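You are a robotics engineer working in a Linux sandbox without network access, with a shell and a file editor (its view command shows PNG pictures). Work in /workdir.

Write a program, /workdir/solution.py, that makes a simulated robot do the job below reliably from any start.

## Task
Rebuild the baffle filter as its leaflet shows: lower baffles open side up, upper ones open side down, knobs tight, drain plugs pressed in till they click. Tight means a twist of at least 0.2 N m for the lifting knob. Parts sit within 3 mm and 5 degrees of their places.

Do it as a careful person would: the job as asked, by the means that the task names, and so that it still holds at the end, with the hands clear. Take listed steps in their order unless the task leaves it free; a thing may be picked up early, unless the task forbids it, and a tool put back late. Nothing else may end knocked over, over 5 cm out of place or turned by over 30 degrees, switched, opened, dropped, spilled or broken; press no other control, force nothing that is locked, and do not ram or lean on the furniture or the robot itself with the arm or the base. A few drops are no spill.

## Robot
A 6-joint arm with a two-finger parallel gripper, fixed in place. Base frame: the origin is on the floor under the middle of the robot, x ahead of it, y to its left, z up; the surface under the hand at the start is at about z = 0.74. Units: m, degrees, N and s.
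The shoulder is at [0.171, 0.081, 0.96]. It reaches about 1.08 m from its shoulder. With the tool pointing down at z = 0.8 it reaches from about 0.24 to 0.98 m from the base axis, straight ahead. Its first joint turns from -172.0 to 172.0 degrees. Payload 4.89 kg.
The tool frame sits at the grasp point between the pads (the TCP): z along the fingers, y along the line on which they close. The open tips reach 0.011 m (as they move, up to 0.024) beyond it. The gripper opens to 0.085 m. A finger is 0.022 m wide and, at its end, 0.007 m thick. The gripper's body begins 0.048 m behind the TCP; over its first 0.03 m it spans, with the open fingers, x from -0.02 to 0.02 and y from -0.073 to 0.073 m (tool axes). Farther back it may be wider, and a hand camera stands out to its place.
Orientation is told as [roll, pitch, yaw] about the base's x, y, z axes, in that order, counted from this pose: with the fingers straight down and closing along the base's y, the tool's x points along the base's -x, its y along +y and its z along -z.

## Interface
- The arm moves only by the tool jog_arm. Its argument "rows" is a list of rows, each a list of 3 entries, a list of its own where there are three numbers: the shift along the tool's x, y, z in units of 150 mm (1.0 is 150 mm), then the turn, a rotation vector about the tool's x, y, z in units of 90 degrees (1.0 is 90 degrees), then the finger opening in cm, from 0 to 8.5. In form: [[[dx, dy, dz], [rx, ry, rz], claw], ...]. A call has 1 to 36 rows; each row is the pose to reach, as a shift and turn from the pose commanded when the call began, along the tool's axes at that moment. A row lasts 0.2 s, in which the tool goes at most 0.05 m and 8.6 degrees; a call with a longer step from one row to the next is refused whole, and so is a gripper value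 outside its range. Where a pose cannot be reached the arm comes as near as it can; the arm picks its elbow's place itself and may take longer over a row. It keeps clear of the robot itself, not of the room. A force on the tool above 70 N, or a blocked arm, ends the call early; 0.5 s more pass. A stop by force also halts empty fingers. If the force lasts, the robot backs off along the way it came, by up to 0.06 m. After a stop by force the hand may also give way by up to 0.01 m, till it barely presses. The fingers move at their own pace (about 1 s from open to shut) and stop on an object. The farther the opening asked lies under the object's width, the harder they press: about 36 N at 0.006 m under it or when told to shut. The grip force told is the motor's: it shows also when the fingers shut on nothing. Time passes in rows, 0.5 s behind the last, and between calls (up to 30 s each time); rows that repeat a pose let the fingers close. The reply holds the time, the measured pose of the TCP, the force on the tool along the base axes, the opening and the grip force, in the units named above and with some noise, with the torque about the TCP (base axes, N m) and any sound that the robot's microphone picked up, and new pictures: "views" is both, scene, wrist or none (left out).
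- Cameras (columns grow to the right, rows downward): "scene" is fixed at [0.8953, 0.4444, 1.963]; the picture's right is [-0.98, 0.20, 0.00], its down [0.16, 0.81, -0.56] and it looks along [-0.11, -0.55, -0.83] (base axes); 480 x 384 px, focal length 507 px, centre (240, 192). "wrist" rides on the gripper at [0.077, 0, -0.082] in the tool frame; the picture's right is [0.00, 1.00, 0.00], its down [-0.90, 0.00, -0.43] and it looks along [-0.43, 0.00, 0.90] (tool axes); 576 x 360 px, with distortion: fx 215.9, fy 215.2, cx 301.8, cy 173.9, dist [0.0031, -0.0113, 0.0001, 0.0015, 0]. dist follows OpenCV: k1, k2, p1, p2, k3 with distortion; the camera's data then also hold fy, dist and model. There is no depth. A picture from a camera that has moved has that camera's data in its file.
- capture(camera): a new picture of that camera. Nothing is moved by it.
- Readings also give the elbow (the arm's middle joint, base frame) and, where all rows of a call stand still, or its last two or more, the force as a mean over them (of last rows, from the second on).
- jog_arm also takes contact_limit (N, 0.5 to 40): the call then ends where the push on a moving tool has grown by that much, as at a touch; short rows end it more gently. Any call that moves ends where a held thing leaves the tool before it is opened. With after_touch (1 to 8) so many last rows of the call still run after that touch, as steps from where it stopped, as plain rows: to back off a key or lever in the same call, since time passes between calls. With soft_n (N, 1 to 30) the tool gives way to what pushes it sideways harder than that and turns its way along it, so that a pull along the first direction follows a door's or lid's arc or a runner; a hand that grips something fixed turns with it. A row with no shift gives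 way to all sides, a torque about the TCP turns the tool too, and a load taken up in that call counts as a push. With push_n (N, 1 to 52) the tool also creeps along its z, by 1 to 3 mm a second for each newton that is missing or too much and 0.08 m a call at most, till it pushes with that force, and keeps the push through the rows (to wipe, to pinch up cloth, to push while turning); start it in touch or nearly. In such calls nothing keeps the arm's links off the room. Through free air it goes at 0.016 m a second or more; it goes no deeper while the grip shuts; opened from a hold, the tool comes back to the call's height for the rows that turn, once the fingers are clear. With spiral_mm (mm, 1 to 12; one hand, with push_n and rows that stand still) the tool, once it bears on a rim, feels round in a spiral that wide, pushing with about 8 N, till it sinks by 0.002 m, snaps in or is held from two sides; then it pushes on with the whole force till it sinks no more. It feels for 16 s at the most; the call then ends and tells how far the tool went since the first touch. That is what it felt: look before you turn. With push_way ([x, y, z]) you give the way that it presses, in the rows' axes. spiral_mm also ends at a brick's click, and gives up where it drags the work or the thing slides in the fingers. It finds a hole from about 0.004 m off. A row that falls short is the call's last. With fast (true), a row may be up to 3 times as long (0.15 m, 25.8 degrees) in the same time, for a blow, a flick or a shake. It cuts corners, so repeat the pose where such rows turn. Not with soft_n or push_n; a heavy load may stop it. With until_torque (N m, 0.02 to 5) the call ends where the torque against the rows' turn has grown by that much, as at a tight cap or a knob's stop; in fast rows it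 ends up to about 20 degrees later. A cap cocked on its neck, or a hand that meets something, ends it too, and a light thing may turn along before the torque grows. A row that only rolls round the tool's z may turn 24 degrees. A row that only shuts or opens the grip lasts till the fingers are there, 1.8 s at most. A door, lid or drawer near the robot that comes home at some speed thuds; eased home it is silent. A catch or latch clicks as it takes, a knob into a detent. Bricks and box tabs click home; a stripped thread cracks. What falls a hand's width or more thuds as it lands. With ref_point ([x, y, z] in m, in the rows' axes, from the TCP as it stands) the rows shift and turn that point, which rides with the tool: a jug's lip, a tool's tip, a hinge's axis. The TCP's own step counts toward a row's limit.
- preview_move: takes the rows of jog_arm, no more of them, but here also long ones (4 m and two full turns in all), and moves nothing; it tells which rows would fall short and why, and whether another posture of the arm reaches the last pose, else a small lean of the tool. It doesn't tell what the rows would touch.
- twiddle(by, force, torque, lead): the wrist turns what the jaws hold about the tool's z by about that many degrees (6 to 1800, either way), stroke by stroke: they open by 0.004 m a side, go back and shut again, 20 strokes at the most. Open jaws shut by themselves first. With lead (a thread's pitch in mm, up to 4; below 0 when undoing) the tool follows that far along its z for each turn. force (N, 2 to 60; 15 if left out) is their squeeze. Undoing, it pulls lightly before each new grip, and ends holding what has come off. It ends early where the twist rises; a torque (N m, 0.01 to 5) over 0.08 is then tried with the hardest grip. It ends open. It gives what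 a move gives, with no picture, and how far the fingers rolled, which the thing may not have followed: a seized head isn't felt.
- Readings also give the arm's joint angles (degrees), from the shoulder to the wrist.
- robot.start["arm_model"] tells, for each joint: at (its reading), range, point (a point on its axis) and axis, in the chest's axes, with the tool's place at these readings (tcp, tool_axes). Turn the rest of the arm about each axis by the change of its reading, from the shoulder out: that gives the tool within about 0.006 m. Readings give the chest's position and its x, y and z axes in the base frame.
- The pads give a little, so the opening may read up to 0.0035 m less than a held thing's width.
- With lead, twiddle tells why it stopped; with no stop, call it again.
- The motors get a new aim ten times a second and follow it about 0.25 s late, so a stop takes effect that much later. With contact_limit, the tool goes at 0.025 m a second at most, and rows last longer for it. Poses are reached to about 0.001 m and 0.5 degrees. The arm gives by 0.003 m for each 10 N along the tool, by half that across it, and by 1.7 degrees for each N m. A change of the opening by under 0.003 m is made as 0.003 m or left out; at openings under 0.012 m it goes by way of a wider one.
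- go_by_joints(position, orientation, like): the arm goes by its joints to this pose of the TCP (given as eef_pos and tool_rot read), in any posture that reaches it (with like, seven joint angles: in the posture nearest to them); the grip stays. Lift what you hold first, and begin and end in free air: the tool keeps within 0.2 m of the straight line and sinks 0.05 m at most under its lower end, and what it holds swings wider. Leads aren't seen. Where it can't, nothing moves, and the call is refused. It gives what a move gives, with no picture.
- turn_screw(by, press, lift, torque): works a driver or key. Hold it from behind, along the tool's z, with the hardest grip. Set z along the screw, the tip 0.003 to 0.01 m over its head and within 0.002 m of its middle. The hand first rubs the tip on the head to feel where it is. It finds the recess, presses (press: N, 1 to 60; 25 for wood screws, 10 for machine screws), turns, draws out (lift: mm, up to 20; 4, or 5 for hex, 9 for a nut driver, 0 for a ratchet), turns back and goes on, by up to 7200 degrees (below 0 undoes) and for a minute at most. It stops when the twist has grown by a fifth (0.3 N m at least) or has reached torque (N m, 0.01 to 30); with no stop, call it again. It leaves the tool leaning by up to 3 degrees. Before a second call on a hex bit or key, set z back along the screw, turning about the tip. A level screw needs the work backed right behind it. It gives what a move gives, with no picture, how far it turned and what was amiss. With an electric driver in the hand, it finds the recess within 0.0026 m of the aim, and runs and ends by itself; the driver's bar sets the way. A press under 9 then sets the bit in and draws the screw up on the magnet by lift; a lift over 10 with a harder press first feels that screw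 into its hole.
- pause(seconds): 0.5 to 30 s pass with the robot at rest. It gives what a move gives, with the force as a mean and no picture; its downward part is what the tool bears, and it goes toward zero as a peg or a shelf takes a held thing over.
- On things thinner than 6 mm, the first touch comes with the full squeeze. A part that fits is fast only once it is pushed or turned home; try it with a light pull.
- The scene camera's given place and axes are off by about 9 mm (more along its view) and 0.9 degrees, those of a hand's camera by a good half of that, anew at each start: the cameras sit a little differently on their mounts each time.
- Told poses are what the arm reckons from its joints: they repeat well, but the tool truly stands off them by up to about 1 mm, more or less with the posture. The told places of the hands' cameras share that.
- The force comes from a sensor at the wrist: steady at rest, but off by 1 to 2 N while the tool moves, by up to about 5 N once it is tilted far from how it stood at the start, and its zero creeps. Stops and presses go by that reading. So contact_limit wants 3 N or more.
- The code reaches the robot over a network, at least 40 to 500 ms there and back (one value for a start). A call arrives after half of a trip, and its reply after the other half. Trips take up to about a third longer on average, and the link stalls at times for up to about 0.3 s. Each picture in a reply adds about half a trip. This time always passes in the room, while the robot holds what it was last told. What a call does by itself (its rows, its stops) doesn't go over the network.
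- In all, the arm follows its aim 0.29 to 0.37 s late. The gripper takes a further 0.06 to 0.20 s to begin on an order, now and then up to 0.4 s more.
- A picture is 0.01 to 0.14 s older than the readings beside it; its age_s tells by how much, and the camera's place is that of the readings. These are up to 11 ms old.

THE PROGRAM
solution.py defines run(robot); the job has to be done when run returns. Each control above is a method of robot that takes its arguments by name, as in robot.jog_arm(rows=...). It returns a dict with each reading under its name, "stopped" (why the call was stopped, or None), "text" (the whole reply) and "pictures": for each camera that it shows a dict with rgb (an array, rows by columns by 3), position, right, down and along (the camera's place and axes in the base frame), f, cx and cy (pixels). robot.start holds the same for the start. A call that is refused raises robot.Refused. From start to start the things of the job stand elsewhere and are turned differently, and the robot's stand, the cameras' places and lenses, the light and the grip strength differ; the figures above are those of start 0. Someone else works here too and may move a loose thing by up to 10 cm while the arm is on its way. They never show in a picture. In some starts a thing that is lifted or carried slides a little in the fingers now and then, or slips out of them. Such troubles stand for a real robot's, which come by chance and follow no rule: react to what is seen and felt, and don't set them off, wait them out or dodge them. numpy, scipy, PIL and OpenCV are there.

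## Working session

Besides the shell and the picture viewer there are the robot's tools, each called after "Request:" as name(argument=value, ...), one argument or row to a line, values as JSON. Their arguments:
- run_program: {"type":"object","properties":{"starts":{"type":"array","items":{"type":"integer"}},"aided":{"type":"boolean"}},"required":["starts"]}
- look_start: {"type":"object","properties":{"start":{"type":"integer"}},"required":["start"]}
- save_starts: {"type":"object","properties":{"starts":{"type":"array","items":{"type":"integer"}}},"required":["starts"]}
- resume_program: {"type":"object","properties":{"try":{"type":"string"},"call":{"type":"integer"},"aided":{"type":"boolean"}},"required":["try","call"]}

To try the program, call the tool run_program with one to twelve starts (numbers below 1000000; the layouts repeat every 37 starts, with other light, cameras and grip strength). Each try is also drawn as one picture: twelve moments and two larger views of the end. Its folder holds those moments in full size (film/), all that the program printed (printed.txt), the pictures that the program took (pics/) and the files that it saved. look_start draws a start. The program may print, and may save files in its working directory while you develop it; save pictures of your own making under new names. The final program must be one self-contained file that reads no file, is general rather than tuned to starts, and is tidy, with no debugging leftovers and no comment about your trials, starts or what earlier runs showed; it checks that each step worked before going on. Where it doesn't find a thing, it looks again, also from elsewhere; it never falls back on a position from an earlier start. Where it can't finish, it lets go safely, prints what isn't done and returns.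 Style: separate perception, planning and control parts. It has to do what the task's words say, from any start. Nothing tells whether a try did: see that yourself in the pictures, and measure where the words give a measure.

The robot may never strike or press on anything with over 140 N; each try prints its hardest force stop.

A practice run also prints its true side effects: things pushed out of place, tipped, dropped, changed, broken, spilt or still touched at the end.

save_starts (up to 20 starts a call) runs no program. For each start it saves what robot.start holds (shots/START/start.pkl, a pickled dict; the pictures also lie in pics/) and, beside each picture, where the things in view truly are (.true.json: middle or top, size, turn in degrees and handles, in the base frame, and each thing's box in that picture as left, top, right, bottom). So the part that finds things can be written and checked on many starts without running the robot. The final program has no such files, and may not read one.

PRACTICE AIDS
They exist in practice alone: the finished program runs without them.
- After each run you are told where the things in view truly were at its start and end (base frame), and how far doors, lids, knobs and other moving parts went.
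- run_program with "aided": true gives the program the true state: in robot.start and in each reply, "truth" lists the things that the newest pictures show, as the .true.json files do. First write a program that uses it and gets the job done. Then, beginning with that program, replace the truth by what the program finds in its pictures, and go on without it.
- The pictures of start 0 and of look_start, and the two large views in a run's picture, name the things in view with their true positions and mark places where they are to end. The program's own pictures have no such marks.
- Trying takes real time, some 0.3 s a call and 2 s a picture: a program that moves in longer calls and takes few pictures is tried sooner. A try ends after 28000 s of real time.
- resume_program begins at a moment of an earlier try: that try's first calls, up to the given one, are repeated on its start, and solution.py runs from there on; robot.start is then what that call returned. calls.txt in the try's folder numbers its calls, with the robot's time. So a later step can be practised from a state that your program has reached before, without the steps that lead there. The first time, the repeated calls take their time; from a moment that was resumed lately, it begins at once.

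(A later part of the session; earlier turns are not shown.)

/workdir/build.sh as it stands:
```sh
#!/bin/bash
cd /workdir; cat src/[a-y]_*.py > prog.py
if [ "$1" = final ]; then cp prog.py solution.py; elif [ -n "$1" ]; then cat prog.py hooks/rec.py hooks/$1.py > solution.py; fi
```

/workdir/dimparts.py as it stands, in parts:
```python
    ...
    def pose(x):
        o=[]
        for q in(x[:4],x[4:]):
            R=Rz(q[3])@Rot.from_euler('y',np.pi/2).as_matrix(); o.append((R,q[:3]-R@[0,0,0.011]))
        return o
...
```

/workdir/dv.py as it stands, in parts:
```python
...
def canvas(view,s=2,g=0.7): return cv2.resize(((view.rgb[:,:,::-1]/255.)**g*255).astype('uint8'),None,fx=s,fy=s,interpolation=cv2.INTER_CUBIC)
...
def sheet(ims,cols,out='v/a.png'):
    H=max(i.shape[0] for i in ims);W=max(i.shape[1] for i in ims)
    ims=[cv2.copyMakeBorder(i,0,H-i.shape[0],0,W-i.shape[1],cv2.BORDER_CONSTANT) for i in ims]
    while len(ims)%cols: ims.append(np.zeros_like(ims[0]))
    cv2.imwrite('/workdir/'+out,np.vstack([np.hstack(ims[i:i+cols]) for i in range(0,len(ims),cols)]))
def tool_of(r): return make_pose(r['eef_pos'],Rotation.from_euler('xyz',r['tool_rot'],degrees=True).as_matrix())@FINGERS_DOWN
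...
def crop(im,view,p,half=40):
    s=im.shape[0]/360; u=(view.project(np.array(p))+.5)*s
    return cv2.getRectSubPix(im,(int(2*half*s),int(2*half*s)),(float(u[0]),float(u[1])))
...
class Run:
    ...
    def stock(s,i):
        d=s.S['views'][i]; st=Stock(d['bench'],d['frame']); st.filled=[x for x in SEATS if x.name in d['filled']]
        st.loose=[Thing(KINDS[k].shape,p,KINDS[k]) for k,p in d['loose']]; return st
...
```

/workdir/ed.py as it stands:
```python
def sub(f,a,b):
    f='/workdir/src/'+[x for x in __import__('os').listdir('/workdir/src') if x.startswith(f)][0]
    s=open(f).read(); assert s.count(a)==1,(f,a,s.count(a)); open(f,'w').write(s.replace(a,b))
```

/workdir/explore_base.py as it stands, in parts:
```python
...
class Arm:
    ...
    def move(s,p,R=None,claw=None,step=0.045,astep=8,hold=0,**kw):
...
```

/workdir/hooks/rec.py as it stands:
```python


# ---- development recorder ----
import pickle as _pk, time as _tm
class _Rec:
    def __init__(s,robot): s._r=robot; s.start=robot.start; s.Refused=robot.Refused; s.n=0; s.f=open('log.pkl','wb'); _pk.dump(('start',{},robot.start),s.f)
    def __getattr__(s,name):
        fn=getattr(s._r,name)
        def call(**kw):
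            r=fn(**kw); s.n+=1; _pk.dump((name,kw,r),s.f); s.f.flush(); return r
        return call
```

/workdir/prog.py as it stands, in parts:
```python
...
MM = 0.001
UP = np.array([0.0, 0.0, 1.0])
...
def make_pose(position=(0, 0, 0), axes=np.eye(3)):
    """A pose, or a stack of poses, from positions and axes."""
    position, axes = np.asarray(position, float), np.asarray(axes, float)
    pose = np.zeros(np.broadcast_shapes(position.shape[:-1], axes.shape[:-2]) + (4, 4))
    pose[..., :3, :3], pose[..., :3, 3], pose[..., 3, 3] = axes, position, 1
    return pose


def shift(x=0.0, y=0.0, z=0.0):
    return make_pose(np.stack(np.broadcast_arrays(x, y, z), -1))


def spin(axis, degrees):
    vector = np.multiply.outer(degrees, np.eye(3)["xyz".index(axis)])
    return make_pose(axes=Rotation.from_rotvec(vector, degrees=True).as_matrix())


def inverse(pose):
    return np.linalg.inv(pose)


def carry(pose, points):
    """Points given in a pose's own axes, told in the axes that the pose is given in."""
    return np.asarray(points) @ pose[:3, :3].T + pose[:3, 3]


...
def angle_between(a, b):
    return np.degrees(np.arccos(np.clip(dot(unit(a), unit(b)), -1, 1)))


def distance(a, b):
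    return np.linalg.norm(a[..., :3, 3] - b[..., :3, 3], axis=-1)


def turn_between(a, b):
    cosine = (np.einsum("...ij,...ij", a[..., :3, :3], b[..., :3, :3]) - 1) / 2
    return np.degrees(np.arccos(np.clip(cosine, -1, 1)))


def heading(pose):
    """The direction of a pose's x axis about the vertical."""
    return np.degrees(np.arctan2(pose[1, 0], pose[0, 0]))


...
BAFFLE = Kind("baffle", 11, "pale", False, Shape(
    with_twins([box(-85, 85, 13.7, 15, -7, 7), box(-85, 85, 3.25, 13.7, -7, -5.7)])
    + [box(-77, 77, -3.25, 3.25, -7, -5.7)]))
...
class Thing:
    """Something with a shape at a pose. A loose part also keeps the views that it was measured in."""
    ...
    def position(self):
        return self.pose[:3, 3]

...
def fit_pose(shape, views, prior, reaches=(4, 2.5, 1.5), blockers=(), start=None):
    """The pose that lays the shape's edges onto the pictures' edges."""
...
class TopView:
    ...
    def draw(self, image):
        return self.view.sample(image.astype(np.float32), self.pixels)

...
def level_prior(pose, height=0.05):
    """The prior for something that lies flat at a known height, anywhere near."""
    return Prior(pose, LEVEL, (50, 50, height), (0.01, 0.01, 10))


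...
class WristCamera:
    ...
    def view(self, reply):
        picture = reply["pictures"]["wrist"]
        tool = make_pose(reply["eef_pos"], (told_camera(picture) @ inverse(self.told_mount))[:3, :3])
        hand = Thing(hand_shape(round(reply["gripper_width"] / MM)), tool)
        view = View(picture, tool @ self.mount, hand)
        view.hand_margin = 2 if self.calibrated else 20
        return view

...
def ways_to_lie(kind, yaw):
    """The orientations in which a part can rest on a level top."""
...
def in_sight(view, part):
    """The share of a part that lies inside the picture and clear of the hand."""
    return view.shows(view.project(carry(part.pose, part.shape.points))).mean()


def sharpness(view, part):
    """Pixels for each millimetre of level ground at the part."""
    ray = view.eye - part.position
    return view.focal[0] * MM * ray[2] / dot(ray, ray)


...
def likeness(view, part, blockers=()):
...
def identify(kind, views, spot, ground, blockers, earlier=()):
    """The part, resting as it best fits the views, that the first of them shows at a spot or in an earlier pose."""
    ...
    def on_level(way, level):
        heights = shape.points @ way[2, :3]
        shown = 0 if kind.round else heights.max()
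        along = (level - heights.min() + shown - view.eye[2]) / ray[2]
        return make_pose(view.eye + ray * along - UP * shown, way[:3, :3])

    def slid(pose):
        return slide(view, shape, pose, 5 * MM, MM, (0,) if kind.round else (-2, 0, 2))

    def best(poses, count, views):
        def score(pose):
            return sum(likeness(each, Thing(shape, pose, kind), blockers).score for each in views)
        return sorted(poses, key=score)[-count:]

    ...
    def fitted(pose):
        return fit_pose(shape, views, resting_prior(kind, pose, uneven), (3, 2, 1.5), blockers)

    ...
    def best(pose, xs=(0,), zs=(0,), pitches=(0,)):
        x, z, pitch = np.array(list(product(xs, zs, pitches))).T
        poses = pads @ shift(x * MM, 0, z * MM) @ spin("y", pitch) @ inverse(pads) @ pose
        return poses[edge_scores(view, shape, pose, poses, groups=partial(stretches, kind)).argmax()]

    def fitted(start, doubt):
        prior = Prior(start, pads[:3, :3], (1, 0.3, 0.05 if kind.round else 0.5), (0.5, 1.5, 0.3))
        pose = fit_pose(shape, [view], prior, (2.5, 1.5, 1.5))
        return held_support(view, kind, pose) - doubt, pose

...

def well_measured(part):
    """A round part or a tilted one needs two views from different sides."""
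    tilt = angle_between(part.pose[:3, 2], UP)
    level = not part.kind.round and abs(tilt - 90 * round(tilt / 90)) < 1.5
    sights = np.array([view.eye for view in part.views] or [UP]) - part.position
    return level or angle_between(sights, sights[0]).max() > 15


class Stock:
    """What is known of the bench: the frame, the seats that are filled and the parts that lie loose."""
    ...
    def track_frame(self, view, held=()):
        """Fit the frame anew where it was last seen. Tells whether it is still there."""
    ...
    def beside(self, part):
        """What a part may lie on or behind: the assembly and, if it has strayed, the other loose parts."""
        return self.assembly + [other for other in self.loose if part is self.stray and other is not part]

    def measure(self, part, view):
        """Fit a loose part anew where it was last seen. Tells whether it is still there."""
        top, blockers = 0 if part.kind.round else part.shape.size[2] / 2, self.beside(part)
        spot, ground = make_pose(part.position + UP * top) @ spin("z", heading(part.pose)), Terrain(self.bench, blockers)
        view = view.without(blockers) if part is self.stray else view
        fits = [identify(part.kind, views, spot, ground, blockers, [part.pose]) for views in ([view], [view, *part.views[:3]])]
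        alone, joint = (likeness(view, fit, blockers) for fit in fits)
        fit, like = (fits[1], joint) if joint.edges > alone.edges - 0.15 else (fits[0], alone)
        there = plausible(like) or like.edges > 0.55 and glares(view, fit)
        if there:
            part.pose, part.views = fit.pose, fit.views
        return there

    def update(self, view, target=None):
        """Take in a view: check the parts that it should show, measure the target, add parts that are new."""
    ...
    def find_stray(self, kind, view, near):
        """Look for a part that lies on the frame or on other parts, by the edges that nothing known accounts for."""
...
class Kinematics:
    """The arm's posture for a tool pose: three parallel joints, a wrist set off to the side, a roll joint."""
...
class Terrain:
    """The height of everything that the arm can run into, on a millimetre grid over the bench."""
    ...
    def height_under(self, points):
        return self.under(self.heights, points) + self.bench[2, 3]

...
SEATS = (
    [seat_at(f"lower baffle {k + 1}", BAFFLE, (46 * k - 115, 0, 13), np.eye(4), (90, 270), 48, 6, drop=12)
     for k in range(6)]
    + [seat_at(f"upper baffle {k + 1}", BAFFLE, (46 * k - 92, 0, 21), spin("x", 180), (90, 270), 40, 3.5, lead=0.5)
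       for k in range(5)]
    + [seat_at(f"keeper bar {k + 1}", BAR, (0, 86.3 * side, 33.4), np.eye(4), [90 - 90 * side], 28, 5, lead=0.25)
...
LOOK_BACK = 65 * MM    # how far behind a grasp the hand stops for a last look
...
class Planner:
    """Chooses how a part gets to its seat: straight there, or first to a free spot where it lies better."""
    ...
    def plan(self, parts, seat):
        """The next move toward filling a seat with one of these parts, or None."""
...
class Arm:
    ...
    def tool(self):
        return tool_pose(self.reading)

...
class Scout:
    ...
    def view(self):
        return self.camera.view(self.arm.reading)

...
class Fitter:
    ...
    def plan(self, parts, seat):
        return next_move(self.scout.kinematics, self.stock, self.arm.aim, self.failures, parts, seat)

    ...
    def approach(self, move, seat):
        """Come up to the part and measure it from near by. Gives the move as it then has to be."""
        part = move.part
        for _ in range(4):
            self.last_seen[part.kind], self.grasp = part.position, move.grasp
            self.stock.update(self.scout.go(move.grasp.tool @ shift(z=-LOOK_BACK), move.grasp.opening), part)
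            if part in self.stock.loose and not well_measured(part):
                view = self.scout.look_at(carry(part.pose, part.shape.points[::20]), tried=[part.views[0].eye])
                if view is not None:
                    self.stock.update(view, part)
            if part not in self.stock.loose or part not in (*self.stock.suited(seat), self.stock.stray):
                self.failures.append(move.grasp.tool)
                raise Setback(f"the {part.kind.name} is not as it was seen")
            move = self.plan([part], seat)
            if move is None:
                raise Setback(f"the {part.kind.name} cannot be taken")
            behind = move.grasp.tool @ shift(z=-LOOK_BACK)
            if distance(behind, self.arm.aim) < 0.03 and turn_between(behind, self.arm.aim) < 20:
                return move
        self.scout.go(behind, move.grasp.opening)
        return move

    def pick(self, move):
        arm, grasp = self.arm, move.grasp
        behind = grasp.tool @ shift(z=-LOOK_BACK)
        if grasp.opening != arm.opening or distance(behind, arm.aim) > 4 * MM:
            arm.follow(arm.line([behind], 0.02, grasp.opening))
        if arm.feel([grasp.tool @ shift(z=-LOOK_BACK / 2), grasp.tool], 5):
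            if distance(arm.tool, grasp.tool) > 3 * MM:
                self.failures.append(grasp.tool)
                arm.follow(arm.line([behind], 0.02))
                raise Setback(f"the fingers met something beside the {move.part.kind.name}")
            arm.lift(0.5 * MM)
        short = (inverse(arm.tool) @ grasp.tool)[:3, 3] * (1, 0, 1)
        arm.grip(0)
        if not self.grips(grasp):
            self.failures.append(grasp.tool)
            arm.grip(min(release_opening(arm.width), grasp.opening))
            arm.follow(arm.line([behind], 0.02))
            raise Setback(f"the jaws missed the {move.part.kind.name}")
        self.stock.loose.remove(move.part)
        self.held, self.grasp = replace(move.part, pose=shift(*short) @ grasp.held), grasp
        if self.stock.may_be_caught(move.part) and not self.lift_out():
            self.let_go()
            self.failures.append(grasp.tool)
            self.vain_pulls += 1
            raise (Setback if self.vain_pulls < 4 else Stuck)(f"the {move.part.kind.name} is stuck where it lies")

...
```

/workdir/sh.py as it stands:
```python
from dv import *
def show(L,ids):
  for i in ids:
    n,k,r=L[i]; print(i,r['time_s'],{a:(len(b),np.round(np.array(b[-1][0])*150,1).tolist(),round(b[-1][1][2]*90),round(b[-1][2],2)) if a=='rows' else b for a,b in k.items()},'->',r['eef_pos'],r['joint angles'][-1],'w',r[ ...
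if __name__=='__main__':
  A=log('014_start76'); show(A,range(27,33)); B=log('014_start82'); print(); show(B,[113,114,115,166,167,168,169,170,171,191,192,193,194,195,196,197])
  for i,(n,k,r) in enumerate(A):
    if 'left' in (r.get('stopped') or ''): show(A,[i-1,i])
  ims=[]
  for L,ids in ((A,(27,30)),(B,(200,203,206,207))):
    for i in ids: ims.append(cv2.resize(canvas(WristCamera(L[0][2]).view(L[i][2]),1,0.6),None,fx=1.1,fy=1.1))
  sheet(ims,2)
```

View /workdir/v/a.png

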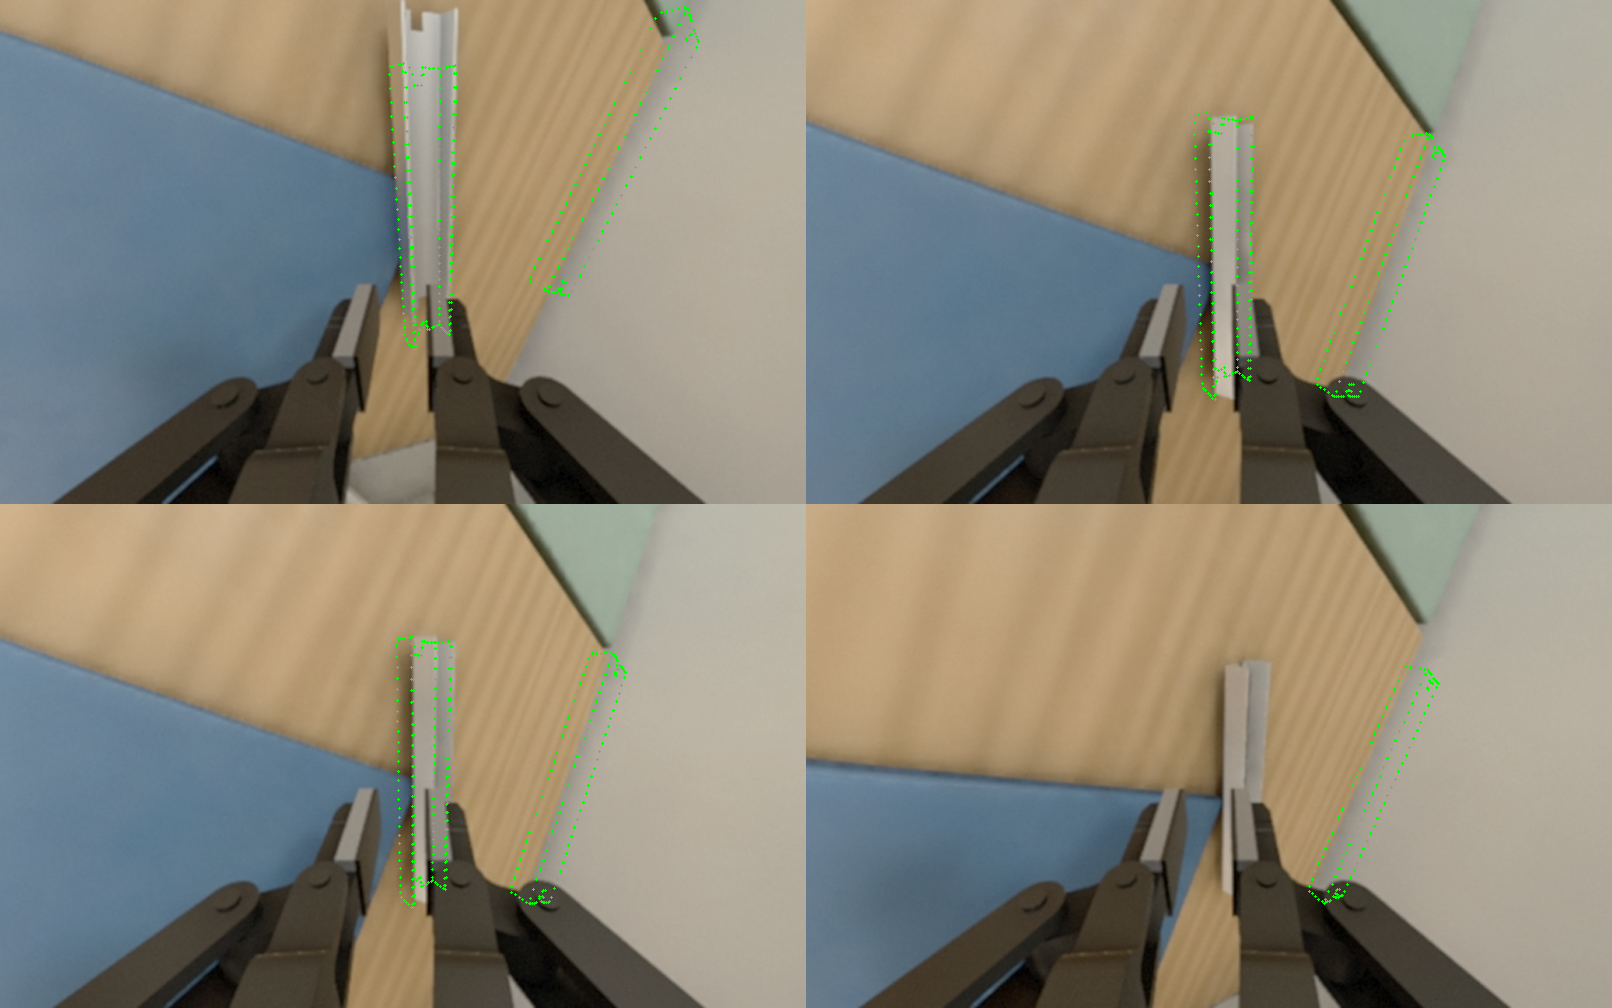

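```bash
cd /workdir; export OMP_NUM_THREADS=1 OPENBLAS_NUM_THREADS=1; cat > t17.py <<'E'
from sh import *
R=Run('029_start226')
true=shift(1.091,-.193,.757)@spin('z',71)
ids=[i for i in sorted(R.S['views']) if i<=48]
prev=None
for i in ids:
    st=R.stock(i); b=[p for p in st.loose if p.kind is BAFFLE and p.position[0]>1.03]
    key=[tuple(p.position.round(4)) for p in b]
    if key!=prev: print(i,[p.position for p in b]); prev=key
print(carry(inverse(st.bench),true[:3,3]))
for i in list(range(4,8))+[47,48]:
    v=R.view(i); t=Thing(BAFFLE.shape,true,BAFFLE)
    if in_sight(v,t)<.3: continue
    f=Thing(BAFFLE.shape,fit_pose(BAFFLE.shape,[v],level_prior(true),(3,2,1.5)),BAFFLE)
    e=b[0]; g=identify(BAFFLE,[v],make_pose(e.position+UP*.007)@spin('z',heading(e.pose)),Terrain(st.bench,st.assembly),st.assembly,[e.pose])
    print(i,'sight',round(in_sight(v,t),2),round(sharpness(v,t),2),'true',f.position,np.round(likeness(v,f),2),'found',g.position,np.round(likeness(v,g),2))
    print('   ',[round(likeness(v,Thing(BAFFLE.shape,f.pose@shift(x*MM),BAFFLE)).score) for x in range(-40,21,4)])
E
python3 t17.py | cut -c1-230
```

```text
5 []
27 [array([ 1.0785, -0.2275,  0.7571])]
[0.1735 0.4415 0.0071]Traceback (most recent call last):
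  File "/workdir/t17.py", line 12, in <module>
    v=R.view(i); t=Thing(BAFFLE.shape,true,BAFFLE)
  File "/workdir/dv.py", line 64, in view
    def view(s,i): return s.cam.view(s.L[i][2])
                          ~~~~~~~~~~^^^^^^^^^^^
  File "/workdir/prog.py", line 685, in view
    picture = reply["pictures"]["wrist"]
              ~~~~~~~~~~~~~~~~~^^^^^^^^^
KeyError: 'wrist'
```

```bash
cd /workdir; export OMP_NUM_THREADS=1 OPENBLAS_NUM_THREADS=1; sed -i 's/for i in list(range(4,8))+\[47,48\]:/for i in ids:/' t17.py; python3 t17.py | cut -c1-230
```

```text
5 []
27 [array([ 1.0785, -0.2275,  0.7571])]
[0.1735 0.4415 0.0071]
8 sight 0.62 0.44 true [ 1.0899 -0.1939  0.757 ] [236.67   0.73   0.99] found [ 1.0831 -0.213   0.757 ] [202.51   0.58   0.84]
    [147, 157, 163, 170, 178, 185, 193, 198, 209, 215, 237, 213, 208, 198, 189, 184]
16 sight 0.44 0.24 true [ 1.0907 -0.1946  0.757 ] [121.01   0.78   1.  ] found [ 1.088  -0.2548  0.7469] [163.93   0.8    1.  ]
    [123, 121, 121, 119, 121, 121, 119, 118, 119, 116, 121, 118, 118, 115, 112, 107]
24 sight 0.65 0.41 true [ 1.0905 -0.1943  0.757 ] [332.9    0.64   1.  ] found [ 1.0792 -0.2237  0.7565] [327.23   0.58   0.98]
    [306, 313, 321, 325, 331, 331, 331, 329, 325, 330, 333, 325, 320, 312, 307, 297]
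32 sight 0.41 0.38 true [ 1.0904 -0.1942  0.757 ] [90.43  0.74  0.97] found [ 1.0859 -0.2077  0.7569] [81.72  0.45  0.72]
    [13, 22, 30, 39, 46, 57, 67, 78, 60, 74, 90, 63, 52, 41, 34, 22]
39 sight 0.37 0.12 true [ 1.0934 -0.1941  0.757 ] [70.55  0.76  1.  ] found [ 1.1102 -0.2123  0.7469] [67.89  0.81  0.93]
    [64, 62, 64, 65, 64, 66, 63, 63, 67, 62, 71, 60, 32, 29, 25, 21]
40 sight 0.61 0.42 true [ 1.0904 -0.1941  0.757 ] [142.28   0.69   0.98] found [ 1.0834 -0.2137  0.757 ] [68.12  0.42  0.64]
    [-24, -9, 9, 23, 39, 57, 78, 87, 110, 113, 142, 105, 95, 87, 84, 81]
48 sight 0.85 1.0 true [ 1.0902 -0.1936  0.757 ] [589.4    0.73   0.99] found [ 1.0825 -0.2158  0.7574] [436.24   0.6    0.96]
    [346, 368, 386, 409, 433, 454, 475, 500, 528, 554, 589, 567, 560, 556, 553, 549]
```

```bash
cd /workdir; export OMP_NUM_THREADS=1 OPENBLAS_NUM_THREADS=1; cat > e.py <<'E'
from ed import sub
sub('d_','''    kept = []
    for pose in poses:
        if all(abs(pose[2, 3] - other[2, 3]) > 1.5 * MM or turn_between(pose, other) > 4 for other in kept):
            kept.append(pose)
    return kept
''','''    kept = []
    for pose in poses:
        if all(abs(pose[2, 3] - other[2, 3]) > 1.5 * MM or distance(pose, other) > 10 * MM or turn_between(pose, other) > 4
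               for other in kept):
            kept.append(pose)
    return kept


def balances(ground, shape, pose):
    """Whether a long part touches the ground about its middle, so that it may lie level over a step."""
    points = carry(pose, shape.points[np.abs(shape.points[:, 0]) < 25 * MM])
    return abs((points[:, 2] - ground.height_under(points)).min()) < 2 * MM
''')
sub('d_','''    guesses = best([slid(on_level(way, (low + high) / 2)) for way in ways_to_lie(kind, heading(spot))], 5, views)
    if not kind.round:
        guesses.append(slid(best([guesses[-1] @ shift(x * MM) for x in range(-64, 65, 8)], 1, views)[0]))
''','''    def slid_along(pose):
        return slid(best([pose @ shift(x * MM) for x in range(-64, 65, 8)], 1, views)[0])

    guesses = best([slid(on_level(way, (low + high) / 2)) for way in ways_to_lie(kind, heading(spot))], 5, views)
    if not kind.round:
        guesses.append(slid_along(guesses[-1]))
''')
sub('d_','''        balanced = [] if kind.round else [levels[-1] @ guess for guess in guesses]
''','''        balanced = [] if kind.round else [pose for pose in levels[-1] @ np.array(guesses) if balances(ground, shape, pose)]
''')
sub('d_','''    fits = best(map(fitted, [*guesses, *earlier]), 1, views)
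''','''    fits = best(map(fitted, [*guesses, *earlier]), 1, views)
    if uneven and not kind.round:
        fits = best([*fits, fitted(slid_along(fits[0]))], 1, views)
''')
E
python3 e.py; ./build.sh; python3 t17.py | grep sight | cut -c1-200; cat > t21.py <<'E'
from sh import *
R=Run('029_start226'); ims=[]
for i in (55,57,71,73):
    v=R.view(i); st=R.stock(i); st.loose=[p for p in st.loose if p.position[0]<1.15]
    if i==55: st.loose=[p for p in st.loose if p.position[0]<1.03]+[Thing(BAFFLE.shape,shift(1.091,-.193,.757)@spin('z',71),BAFFLE)]
    b=[p for p in st.loose if p.position[0]>1.03]
    t=time.time(); st.update(v,b[0] if b else None); im=canvas(v,2.8,0.7)
    for p in st.loose:
        if p.kind is BAFFLE and p.position[0]>1.03: draw(im,v,p.shape,p.pose); print(i,p.position,p.pose[2,:3],np.round(likeness(v,p),2),round(time.time()-t,1))
    ims.append(crop(im,v,(1.105,-.2,.755),100))
sheet(ims,4)
E
python3 t21.py
```

```text
8 sight 0.62 0.44 true [ 1.0899 -0.1939  0.757 ] [236.67   0.73   0.99] found [ 1.0896 -0.1938  0.757 ] [253.58   0.83   0.99]
16 sight 0.44 0.24 true [ 1.0907 -0.1946  0.757 ] [121.01   0.78   1.  ] found [ 1.088  -0.2548  0.7469] [163.93   0.8    1.  ]
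24 sight 0.65 0.41 true [ 1.0905 -0.1943  0.757 ] [332.9    0.64   1.  ] found [ 1.0879 -0.2011  0.7569] [362.66   0.75   0.99]
32 sight 0.41 0.38 true [ 1.0904 -0.1942  0.757 ] [90.43  0.74  0.97] found [ 1.0902 -0.1941  0.757 ] [102.76   0.78   0.98]
39 sight 0.37 0.12 true [ 1.0934 -0.1941  0.757 ] [70.55  0.76  1.  ] found [ 1.1102 -0.2123  0.7469] [67.89  0.81  0.93]
40 sight 0.61 0.42 true [ 1.0904 -0.1941  0.757 ] [142.28   0.69   0.98] found [ 1.0901 -0.1941  0.7569] [158.36   0.77   0.98]
48 sight 0.85 1.0 true [ 1.0902 -0.1936  0.757 ] [589.4    0.73   0.99] found [ 1.0899 -0.1935  0.7574] [595.96   0.73   0.99]
55 [ 1.0984 -0.1853  0.7565] [-0.0009  0.0596  0.9982] [454.23   0.66   0.9 ] 4.9
57 [ 1.0965 -0.1926  0.7565] [-0.0016  0.0522  0.9986] [328.88   0.5    0.91] 2.5
71 [ 1.1029 -0.1955  0.7569] [ 0.0002 -0.0011  1.    ] [210.33   0.44   0.93] 5.2
73 [ 1.1108 -0.2006  0.7518] [0.0027 0.2702 0.9628] [260.62   0.78   0.97] 1.0
```

View /workdir/v/a.png

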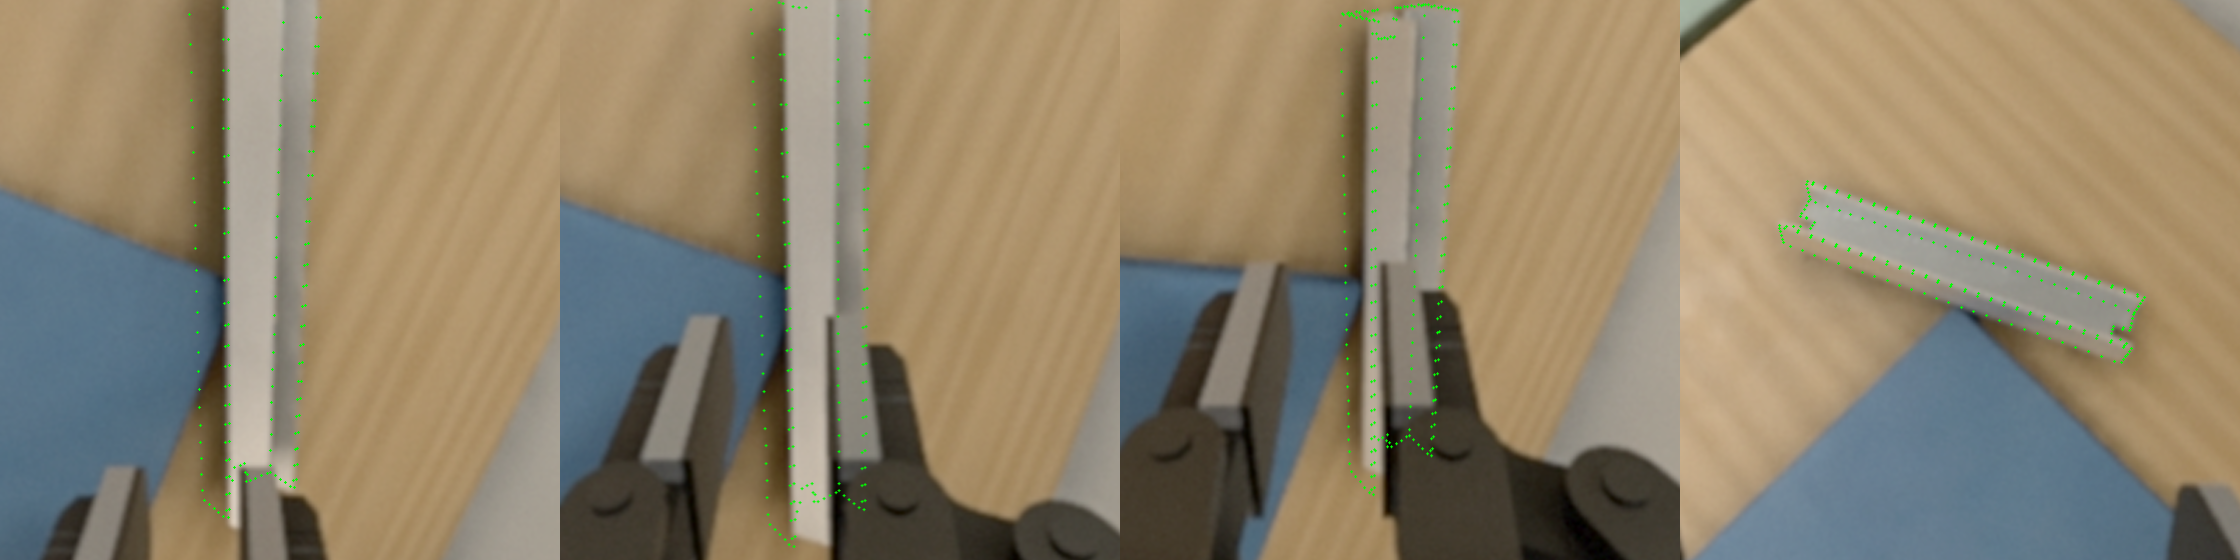

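```bash
cd /workdir; export OMP_NUM_THREADS=1 OPENBLAS_NUM_THREADS=1; cat > e.py <<'E'
from ed import sub
sub('d_','''def well_measured(part):
    """A round part or a tilted one needs two views from different sides."""
    tilt = angle_between(part.pose[:3, 2], UP)
    level = not part.kind.round and abs(tilt - 90 * round(tilt / 90)) < 1.5
    sights = np.array([view.eye for view in part.views] or [UP]) - part.position
    return level or angle_between(sights, sights[0]).max() > 15


''','')
sub('d_','''    def measure(self, part, view):
''','''    def well_measured(self, part):
        """A part needs two views from different sides, unless it is long and lies flat on even ground."""
        heights = Terrain(self.bench, self.beside(part)).height_under(carry(part.pose, part.shape.points))
        flat = not part.kind.round and np.ptp(heights) < 2 * MM and abs(part.pose[2, 2]) > np.cos(np.radians(1.5))
        sights = np.array([view.eye for view in part.views] or [UP]) - part.position
        return flat or angle_between(sights, sights[0]).max() > 15

    def measure(self, part, view):
''')
sub('t_',"not well_measured(part)","not self.stock.well_measured(part)")
sub('t_','''        arm, grasp = self.arm, move.grasp
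        behind = grasp.tool @ shift(z=-LOOK_BACK)
''','''        arm, grasp = self.arm, move.grasp
        behind = grasp.tool @ shift(z=-LOOK_BACK)
        move.part.views = ()    # the fingers may shift it
''')
E
python3 e.py; ./build.sh; cat > t21.py <<'E'
from sh import *
R=Run('029_start226'); kin=Kinematics(R.L[0][2])
v=R.view(73); st=R.stock(73); st.loose=[p for p in st.loose if p.position[0]<1.03]; st.update(v)
b=[p for p in st.loose if p.position[0]>1.03]; print([p.position for p in b])
for p in (b[0],Thing(BAFFLE.shape,shift(1.0899,-.1935,.7574)@spin('z',71),BAFFLE)):
  st.loose=[q for q in st.loose if q.position[0]<1.03]+[p]
  for margin in (1,0,-1.5):
    m=Planner(kin,st,tool_of(R.L[73][2]),(),margin).plan([p],SEATS[5]); print(margin,m and (m.seat is not None,round(angle_between(m.grasp.tool[:3,2],-UP)),m.grasp.width,m.grasp.held[:3,3],round(m.cost,1)))
E
python3 t21.py; sed -n '/approach upper baffle 3/,/approach upper baffle 4/p' runs/029_start245/trace.txt | grep -v "frame True\|feel\|shows_seated False" | sed -e 's/ baffle\[[0-9]*, -5[0-9], 757\]\/180//g' | cut -c1-130; sed -n '/approach lower baffle 1/,/approach lower baffle 2/p' runs/029_start238/trace.txt | grep "approach\|pick" | cut -c1-130;  sed -n '/approach lower baffle 6/,/approach upper baffle 1/p' runs/029_start222/trace.txt | grep -v "frame True"| cut -c1-130
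```

```text
[array([ 1.1108, -0.2006,  0.7518])]
1 None
0 None
-1.5 None
1 (True, 32, np.float64(0.0013000000000000002), array([-0.025 ,  0.0144,  0.0239]), np.float64(10.2))
0 (True, 32, np.float64(0.0013000000000000002), array([-0.025 ,  0.0144,  0.0239]), np.float64(10.2))
-1.5 (True, 32, np.float64(0.0013000000000000002), array([-0.01  ,  0.0143,  0.0239]), np.float64(9.4))
71/226 approach upper baffle 3 lean 0>0 w30+16 cost 0.6
73/235 pick w 30.0 d -0.4,0,0.4 r 0,0,0
74/237 jog stopped in row 7: the held thing left the tool; the commanded pose is now the measured one
74/237 insert RAISED Interrupted stopped in row 7: the held thing left the tool; the commanded pose is now the measured one
74/237 place RAISED Interrupted stopped in row 7: the held thing left the tool; the commanded pose is now the measured one
78/244 inspect baffle[647, 60, 777]/165
81/259 approach upper baffle 3 baffle[628, 88, 780]/174 lean 6>0 w30+16 cost 0.7
84/270 pick w 30.0 d 0.5,0,0 r 0,0,0
85/272 jog stopped in row 5: the held thing left the tool; the commanded pose is now the measured one
85/272 insert RAISED Interrupted stopped in row 5: the held thing left the tool; the commanded pose is now the measured one
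85/272 place RAISED Interrupted stopped in row 5: the held thing left the tool; the commanded pose is now the measured one
89/279 find_stray near [628.9, 139.4, 814.8] baffle[647, 72, 785]/180
89/279 inspect baffle[647, 72, 785]/180
91/293 approach RAISED Setback the baffle is not as it was seen
93/299 find_stray near [623.6, 103.4, 781.4] baffle[642, 77, 785]/180
93/299 inspect baffle[642, 77, 785]/180
94/307 approach RAISED Setback the baffle is not as it was seen
96/313 find_stray near [642.0, 77.4, 784.9] baffle[643, 76, 785]/180
96/313 inspect baffle[643, 76, 785]/180
97/321 approach upper baffle 3 baffle[643, 75, 784]/180 lean 0>0 w30+16 cost 0.6
99/330 jog stopped in row 1: the held thing left the tool; the commanded pose is now the measured one
101/333 pick RAISED Setback the jaws missed the baffle
105/347 approach RAISED Setback the baffle is not as it was seen
107/355 find_stray near [630.7, 67.7, 784.3] baffle[633, 66, 785]/180
107/355 inspect baffle[633, 66, 785]/180
108/364 approach upper baffle 3 baffle[633, 66, 785]/180 lean 0>0 w30+16 cost 0.6
112/375 pick RAISED Setback the jaws missed the baffle
116/388 approach upper baffle 3 baffle[627, 55, 773]/167 lean 13>0 w30+16 cost 0.8
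119/398 pick w 30.0 d 0.3,0,0.1 r 0,0,0
120/401 measure_held d -0.1,0,2.6 r 0,1.2,0 s0.82
122/406 lower True 0.2,-0.5,-0.1
124/410 shows_seated True d -0.3,-0.2,-0.5 r -0.6,-0.1,0.1 e0.92 c1.00
125/413 approach upper baffle 4 lean 0>0 w30+16 cost 0.6
8/38 approach lower baffle 1 baffle[667, -172, 756]/2 lean 2>0 w30+16 cost 1.7
13/50 pick RAISED Setback the jaws missed the baffle
15/53 approach lower baffle 1 baffle[652, -170, 757]/1 lean 1>0 w30+16 cost 1.7
20/65 pick RAISED Setback the jaws missed the baffle
22/68 approach RAISED Setback the baffle is not as it was seen
26/82 approach lower baffle 1 baffle[638, -168, 754]/4 lean 4>0 w30+16 cost 1.8
29/91 pick w 30.4 d -0.4,0,-0.9 r 0,0,0
34/105 approach lower baffle 2 baffle[771, -212, 757]/0 lean 0>0 w30+16 cost 0.6
48/145 approach lower baffle 6 baffle[1095, -264, 757]/0 lean 40>0 w1+16 cost 11.0
49/152 feel False left 0.5,0.6,-0.1 F -2.3,-2.4,1.5
50/153 pick w 2.1 d 0.8,0,0.2 r 0,0,0
51/156 measure_held d -0.2,0,0.4 r 0,-0.3,0 s0.63
52/159 feel True left 0.2,-0.7,-3.4 F -0.3,-0.5,1.6
53/160 lower True -0.2,0.8,1.5
55/164 shows_seated False d -0.1,0.5,2.5 r 0.7,-4.5,-0.6 e0.59 c1.00
56/166 shows_seated False d -0.1,0.8,4.0 r 1.6,-3.3,-0.3 e0.70 c0.99
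56/166 place RAISED Setback the baffle is not seen in its seat
58/168 shows_seated True d 0.1,0.2,0.5 r 0.6,-0.1,0 e0.58 c1.00
58/168 inspect baffle[495, -573, 757]/180 baffle[410, -488, 757]/180 baffle[453, -530, 757]/180 baffle[580, -658, 757]/180 baffle[
59/172 approach upper baffle 1 baffle[411, -487, 757]/180 lean 0>0 w30+16 cost 0.6
```

```bash
cd /workdir; export OMP_NUM_THREADS=1 OPENBLAS_NUM_THREADS=1; python3 replay.py 029_start238 029_start245 | grep 029; cat > t21.py <<'E'
from sh import *
R=Run('029_start238'); show(R.L,range(9,13)); show(R.L,range(17,20))
ims=[]
for i in (8,15,22,26):
    v=R.view(i); j=min(k for k in R.S['views'] if k>i); st=R.stock(j); im=canvas(v,1.4,0.7)
    for p in st.loose:
        if p.kind is BAFFLE and p.position[0]<.7 and p.position[1]>-.25: draw(im,v,p.shape,p.pose)
    ims.append(im[:,150:-150])
sheet(ims,4)
E
python3 t21.py | cut -c1-210
```

```text
029_start238 267 268 78
029_start245 278 279 86
9 40.3 {'rows': (1, [8.0, 3.2, 1.1], -2, 4.6)} -> [0.6681, -0.1598, 0.8444] 66.1 w 0.0465 0.0 F [0.2, -0.4, -0.1] T [0.07, 0.01, 0.0] None 
10 44.1 {'rows': (14, [0.0, 0.0, 65.0], 0, 4.6), 'contact_limit': 5} -> [0.6667, -0.161, 0.7796] 65.9 w 0.0465 0.1 F [0.1, -0.1, 0.1] T [0.01, 0.02, 0.02] None 
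11 46.0 {'rows': (1, [0.0, 0.0, 0.0], 0, 0.0)} -> [0.6666, -0.1609, 0.7794] 65.9 w 0.0021 22.1 F [0.2, -0.1, 0.4] T [0.05, 0.02, 0.02] None 
12 48.0 {'rows': (1, [0.0, 0.0, 0.0], 0, 1.25)} -> [0.6666, -0.1609, 0.7795] 65.9 w 0.0129 0.0 F [0.1, -0.3, 0.5] T [0.07, 0.01, 0.02] None 
17 59.6 {'rows': (14, [0.0, 0.0, 65.0], 0, 4.6), 'contact_limit': 5} -> [0.6529, -0.1595, 0.7809] 65.2 w 0.0458 0.0 F [0.1, -0.3, 0.3] T [0.05, 0.02, 0.01] None 
18 61.5 {'rows': (1, [0.0, 0.0, 0.0], 0, 0.0)} -> [0.6531, -0.1594, 0.7809] 65.2 w 0.0021 21.9 F [0.2, -0.1, 0.1] T [0.03, 0.03, 0.02] None 
19 62.9 {'rows': (1, [0.0, 0.0, 0.0], 0, 1.25)} -> [0.6531, -0.1594, 0.7809] 65.2 w 0.0129 0.1 F [0.2, -0.1, 0.2] T [0.01, 0.04, 0.01] None 
```

View /workdir/v/a.png

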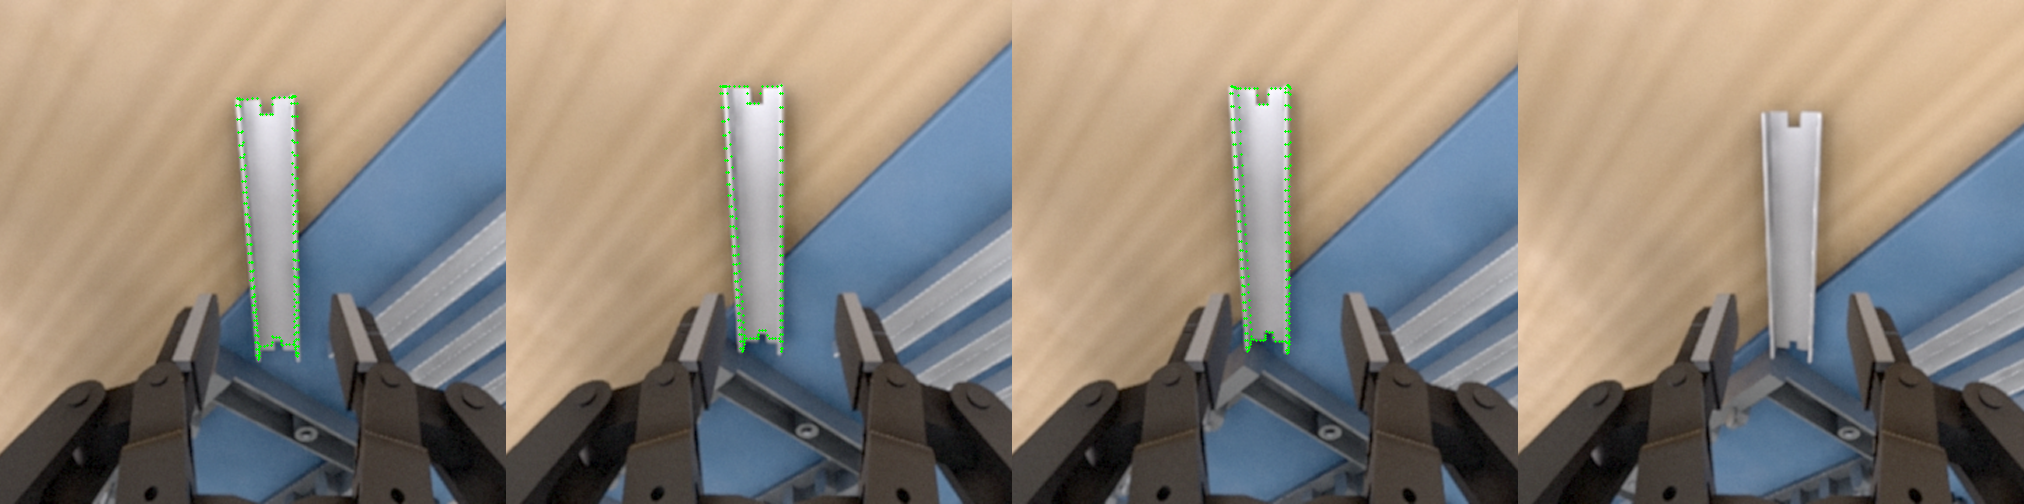

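```bash
cd /workdir; export OMP_NUM_THREADS=1 OPENBLAS_NUM_THREADS=1; cat > t21.py <<'E'
from sh import *
R=Run('029_start245'); print([i for i in sorted(R.S['views']) if 86<i<118])
ims=[]
st=R.stock(89); st.loose=[p for p in st.loose if not(p.kind is BAFFLE and p.position[2]>.765)]
st.track_frame(R.view(89)); st.find_stray(BAFFLE,R.view(89),np.array([.629,.139,.81])); p=st.stray
for i in (89,90,91,93,94,97):
    if i not in R.S['views']: continue
    v=R.view(i)
    ok=st.measure(p,v) if i>89 else True
    print(i,ok,p.position,p.pose[2,:3],np.round(likeness(v,p,st.assembly),2),len(p.views),st.well_measured(p))
    im=canvas(v,2.5,0.8); draw(im,v,p.shape,p.pose); ims.append(crop(im,v,(.64,.08,.78),120))
sheet(ims,3)
E
python3 t21.py | cut -c1-210
```

```text
[89, 90, 91, 93, 94, 96, 97, 103, 104, 105, 107, 108, 114, 115, 116]
89 True [0.6432 0.0761 0.779 ] [ 0.001  -0.0008 -1.    ] [442.1    0.62   0.99] 1 False
90 False [0.6432 0.0761 0.779 ] [ 0.001  -0.0008 -1.    ] [520.66   0.46   0.99] 1 False
91 False [0.6432 0.0761 0.779 ] [ 0.001  -0.0008 -1.    ] [422.24   0.31   0.99] 1 False
93 True [0.646  0.0724 0.7778] [ 0.0943  0.0828 -0.9921] [447.12   0.65   1.  ] 2 False
94 True [0.6231 0.1041 0.7813] [ 0.0854  0.0589 -0.9946] [634.     0.43   0.99] 3 True
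97 True [0.6231 0.104  0.7813] [ 0.0854  0.0589 -0.9946] [646.14   0.5    1.  ] 4 True
```

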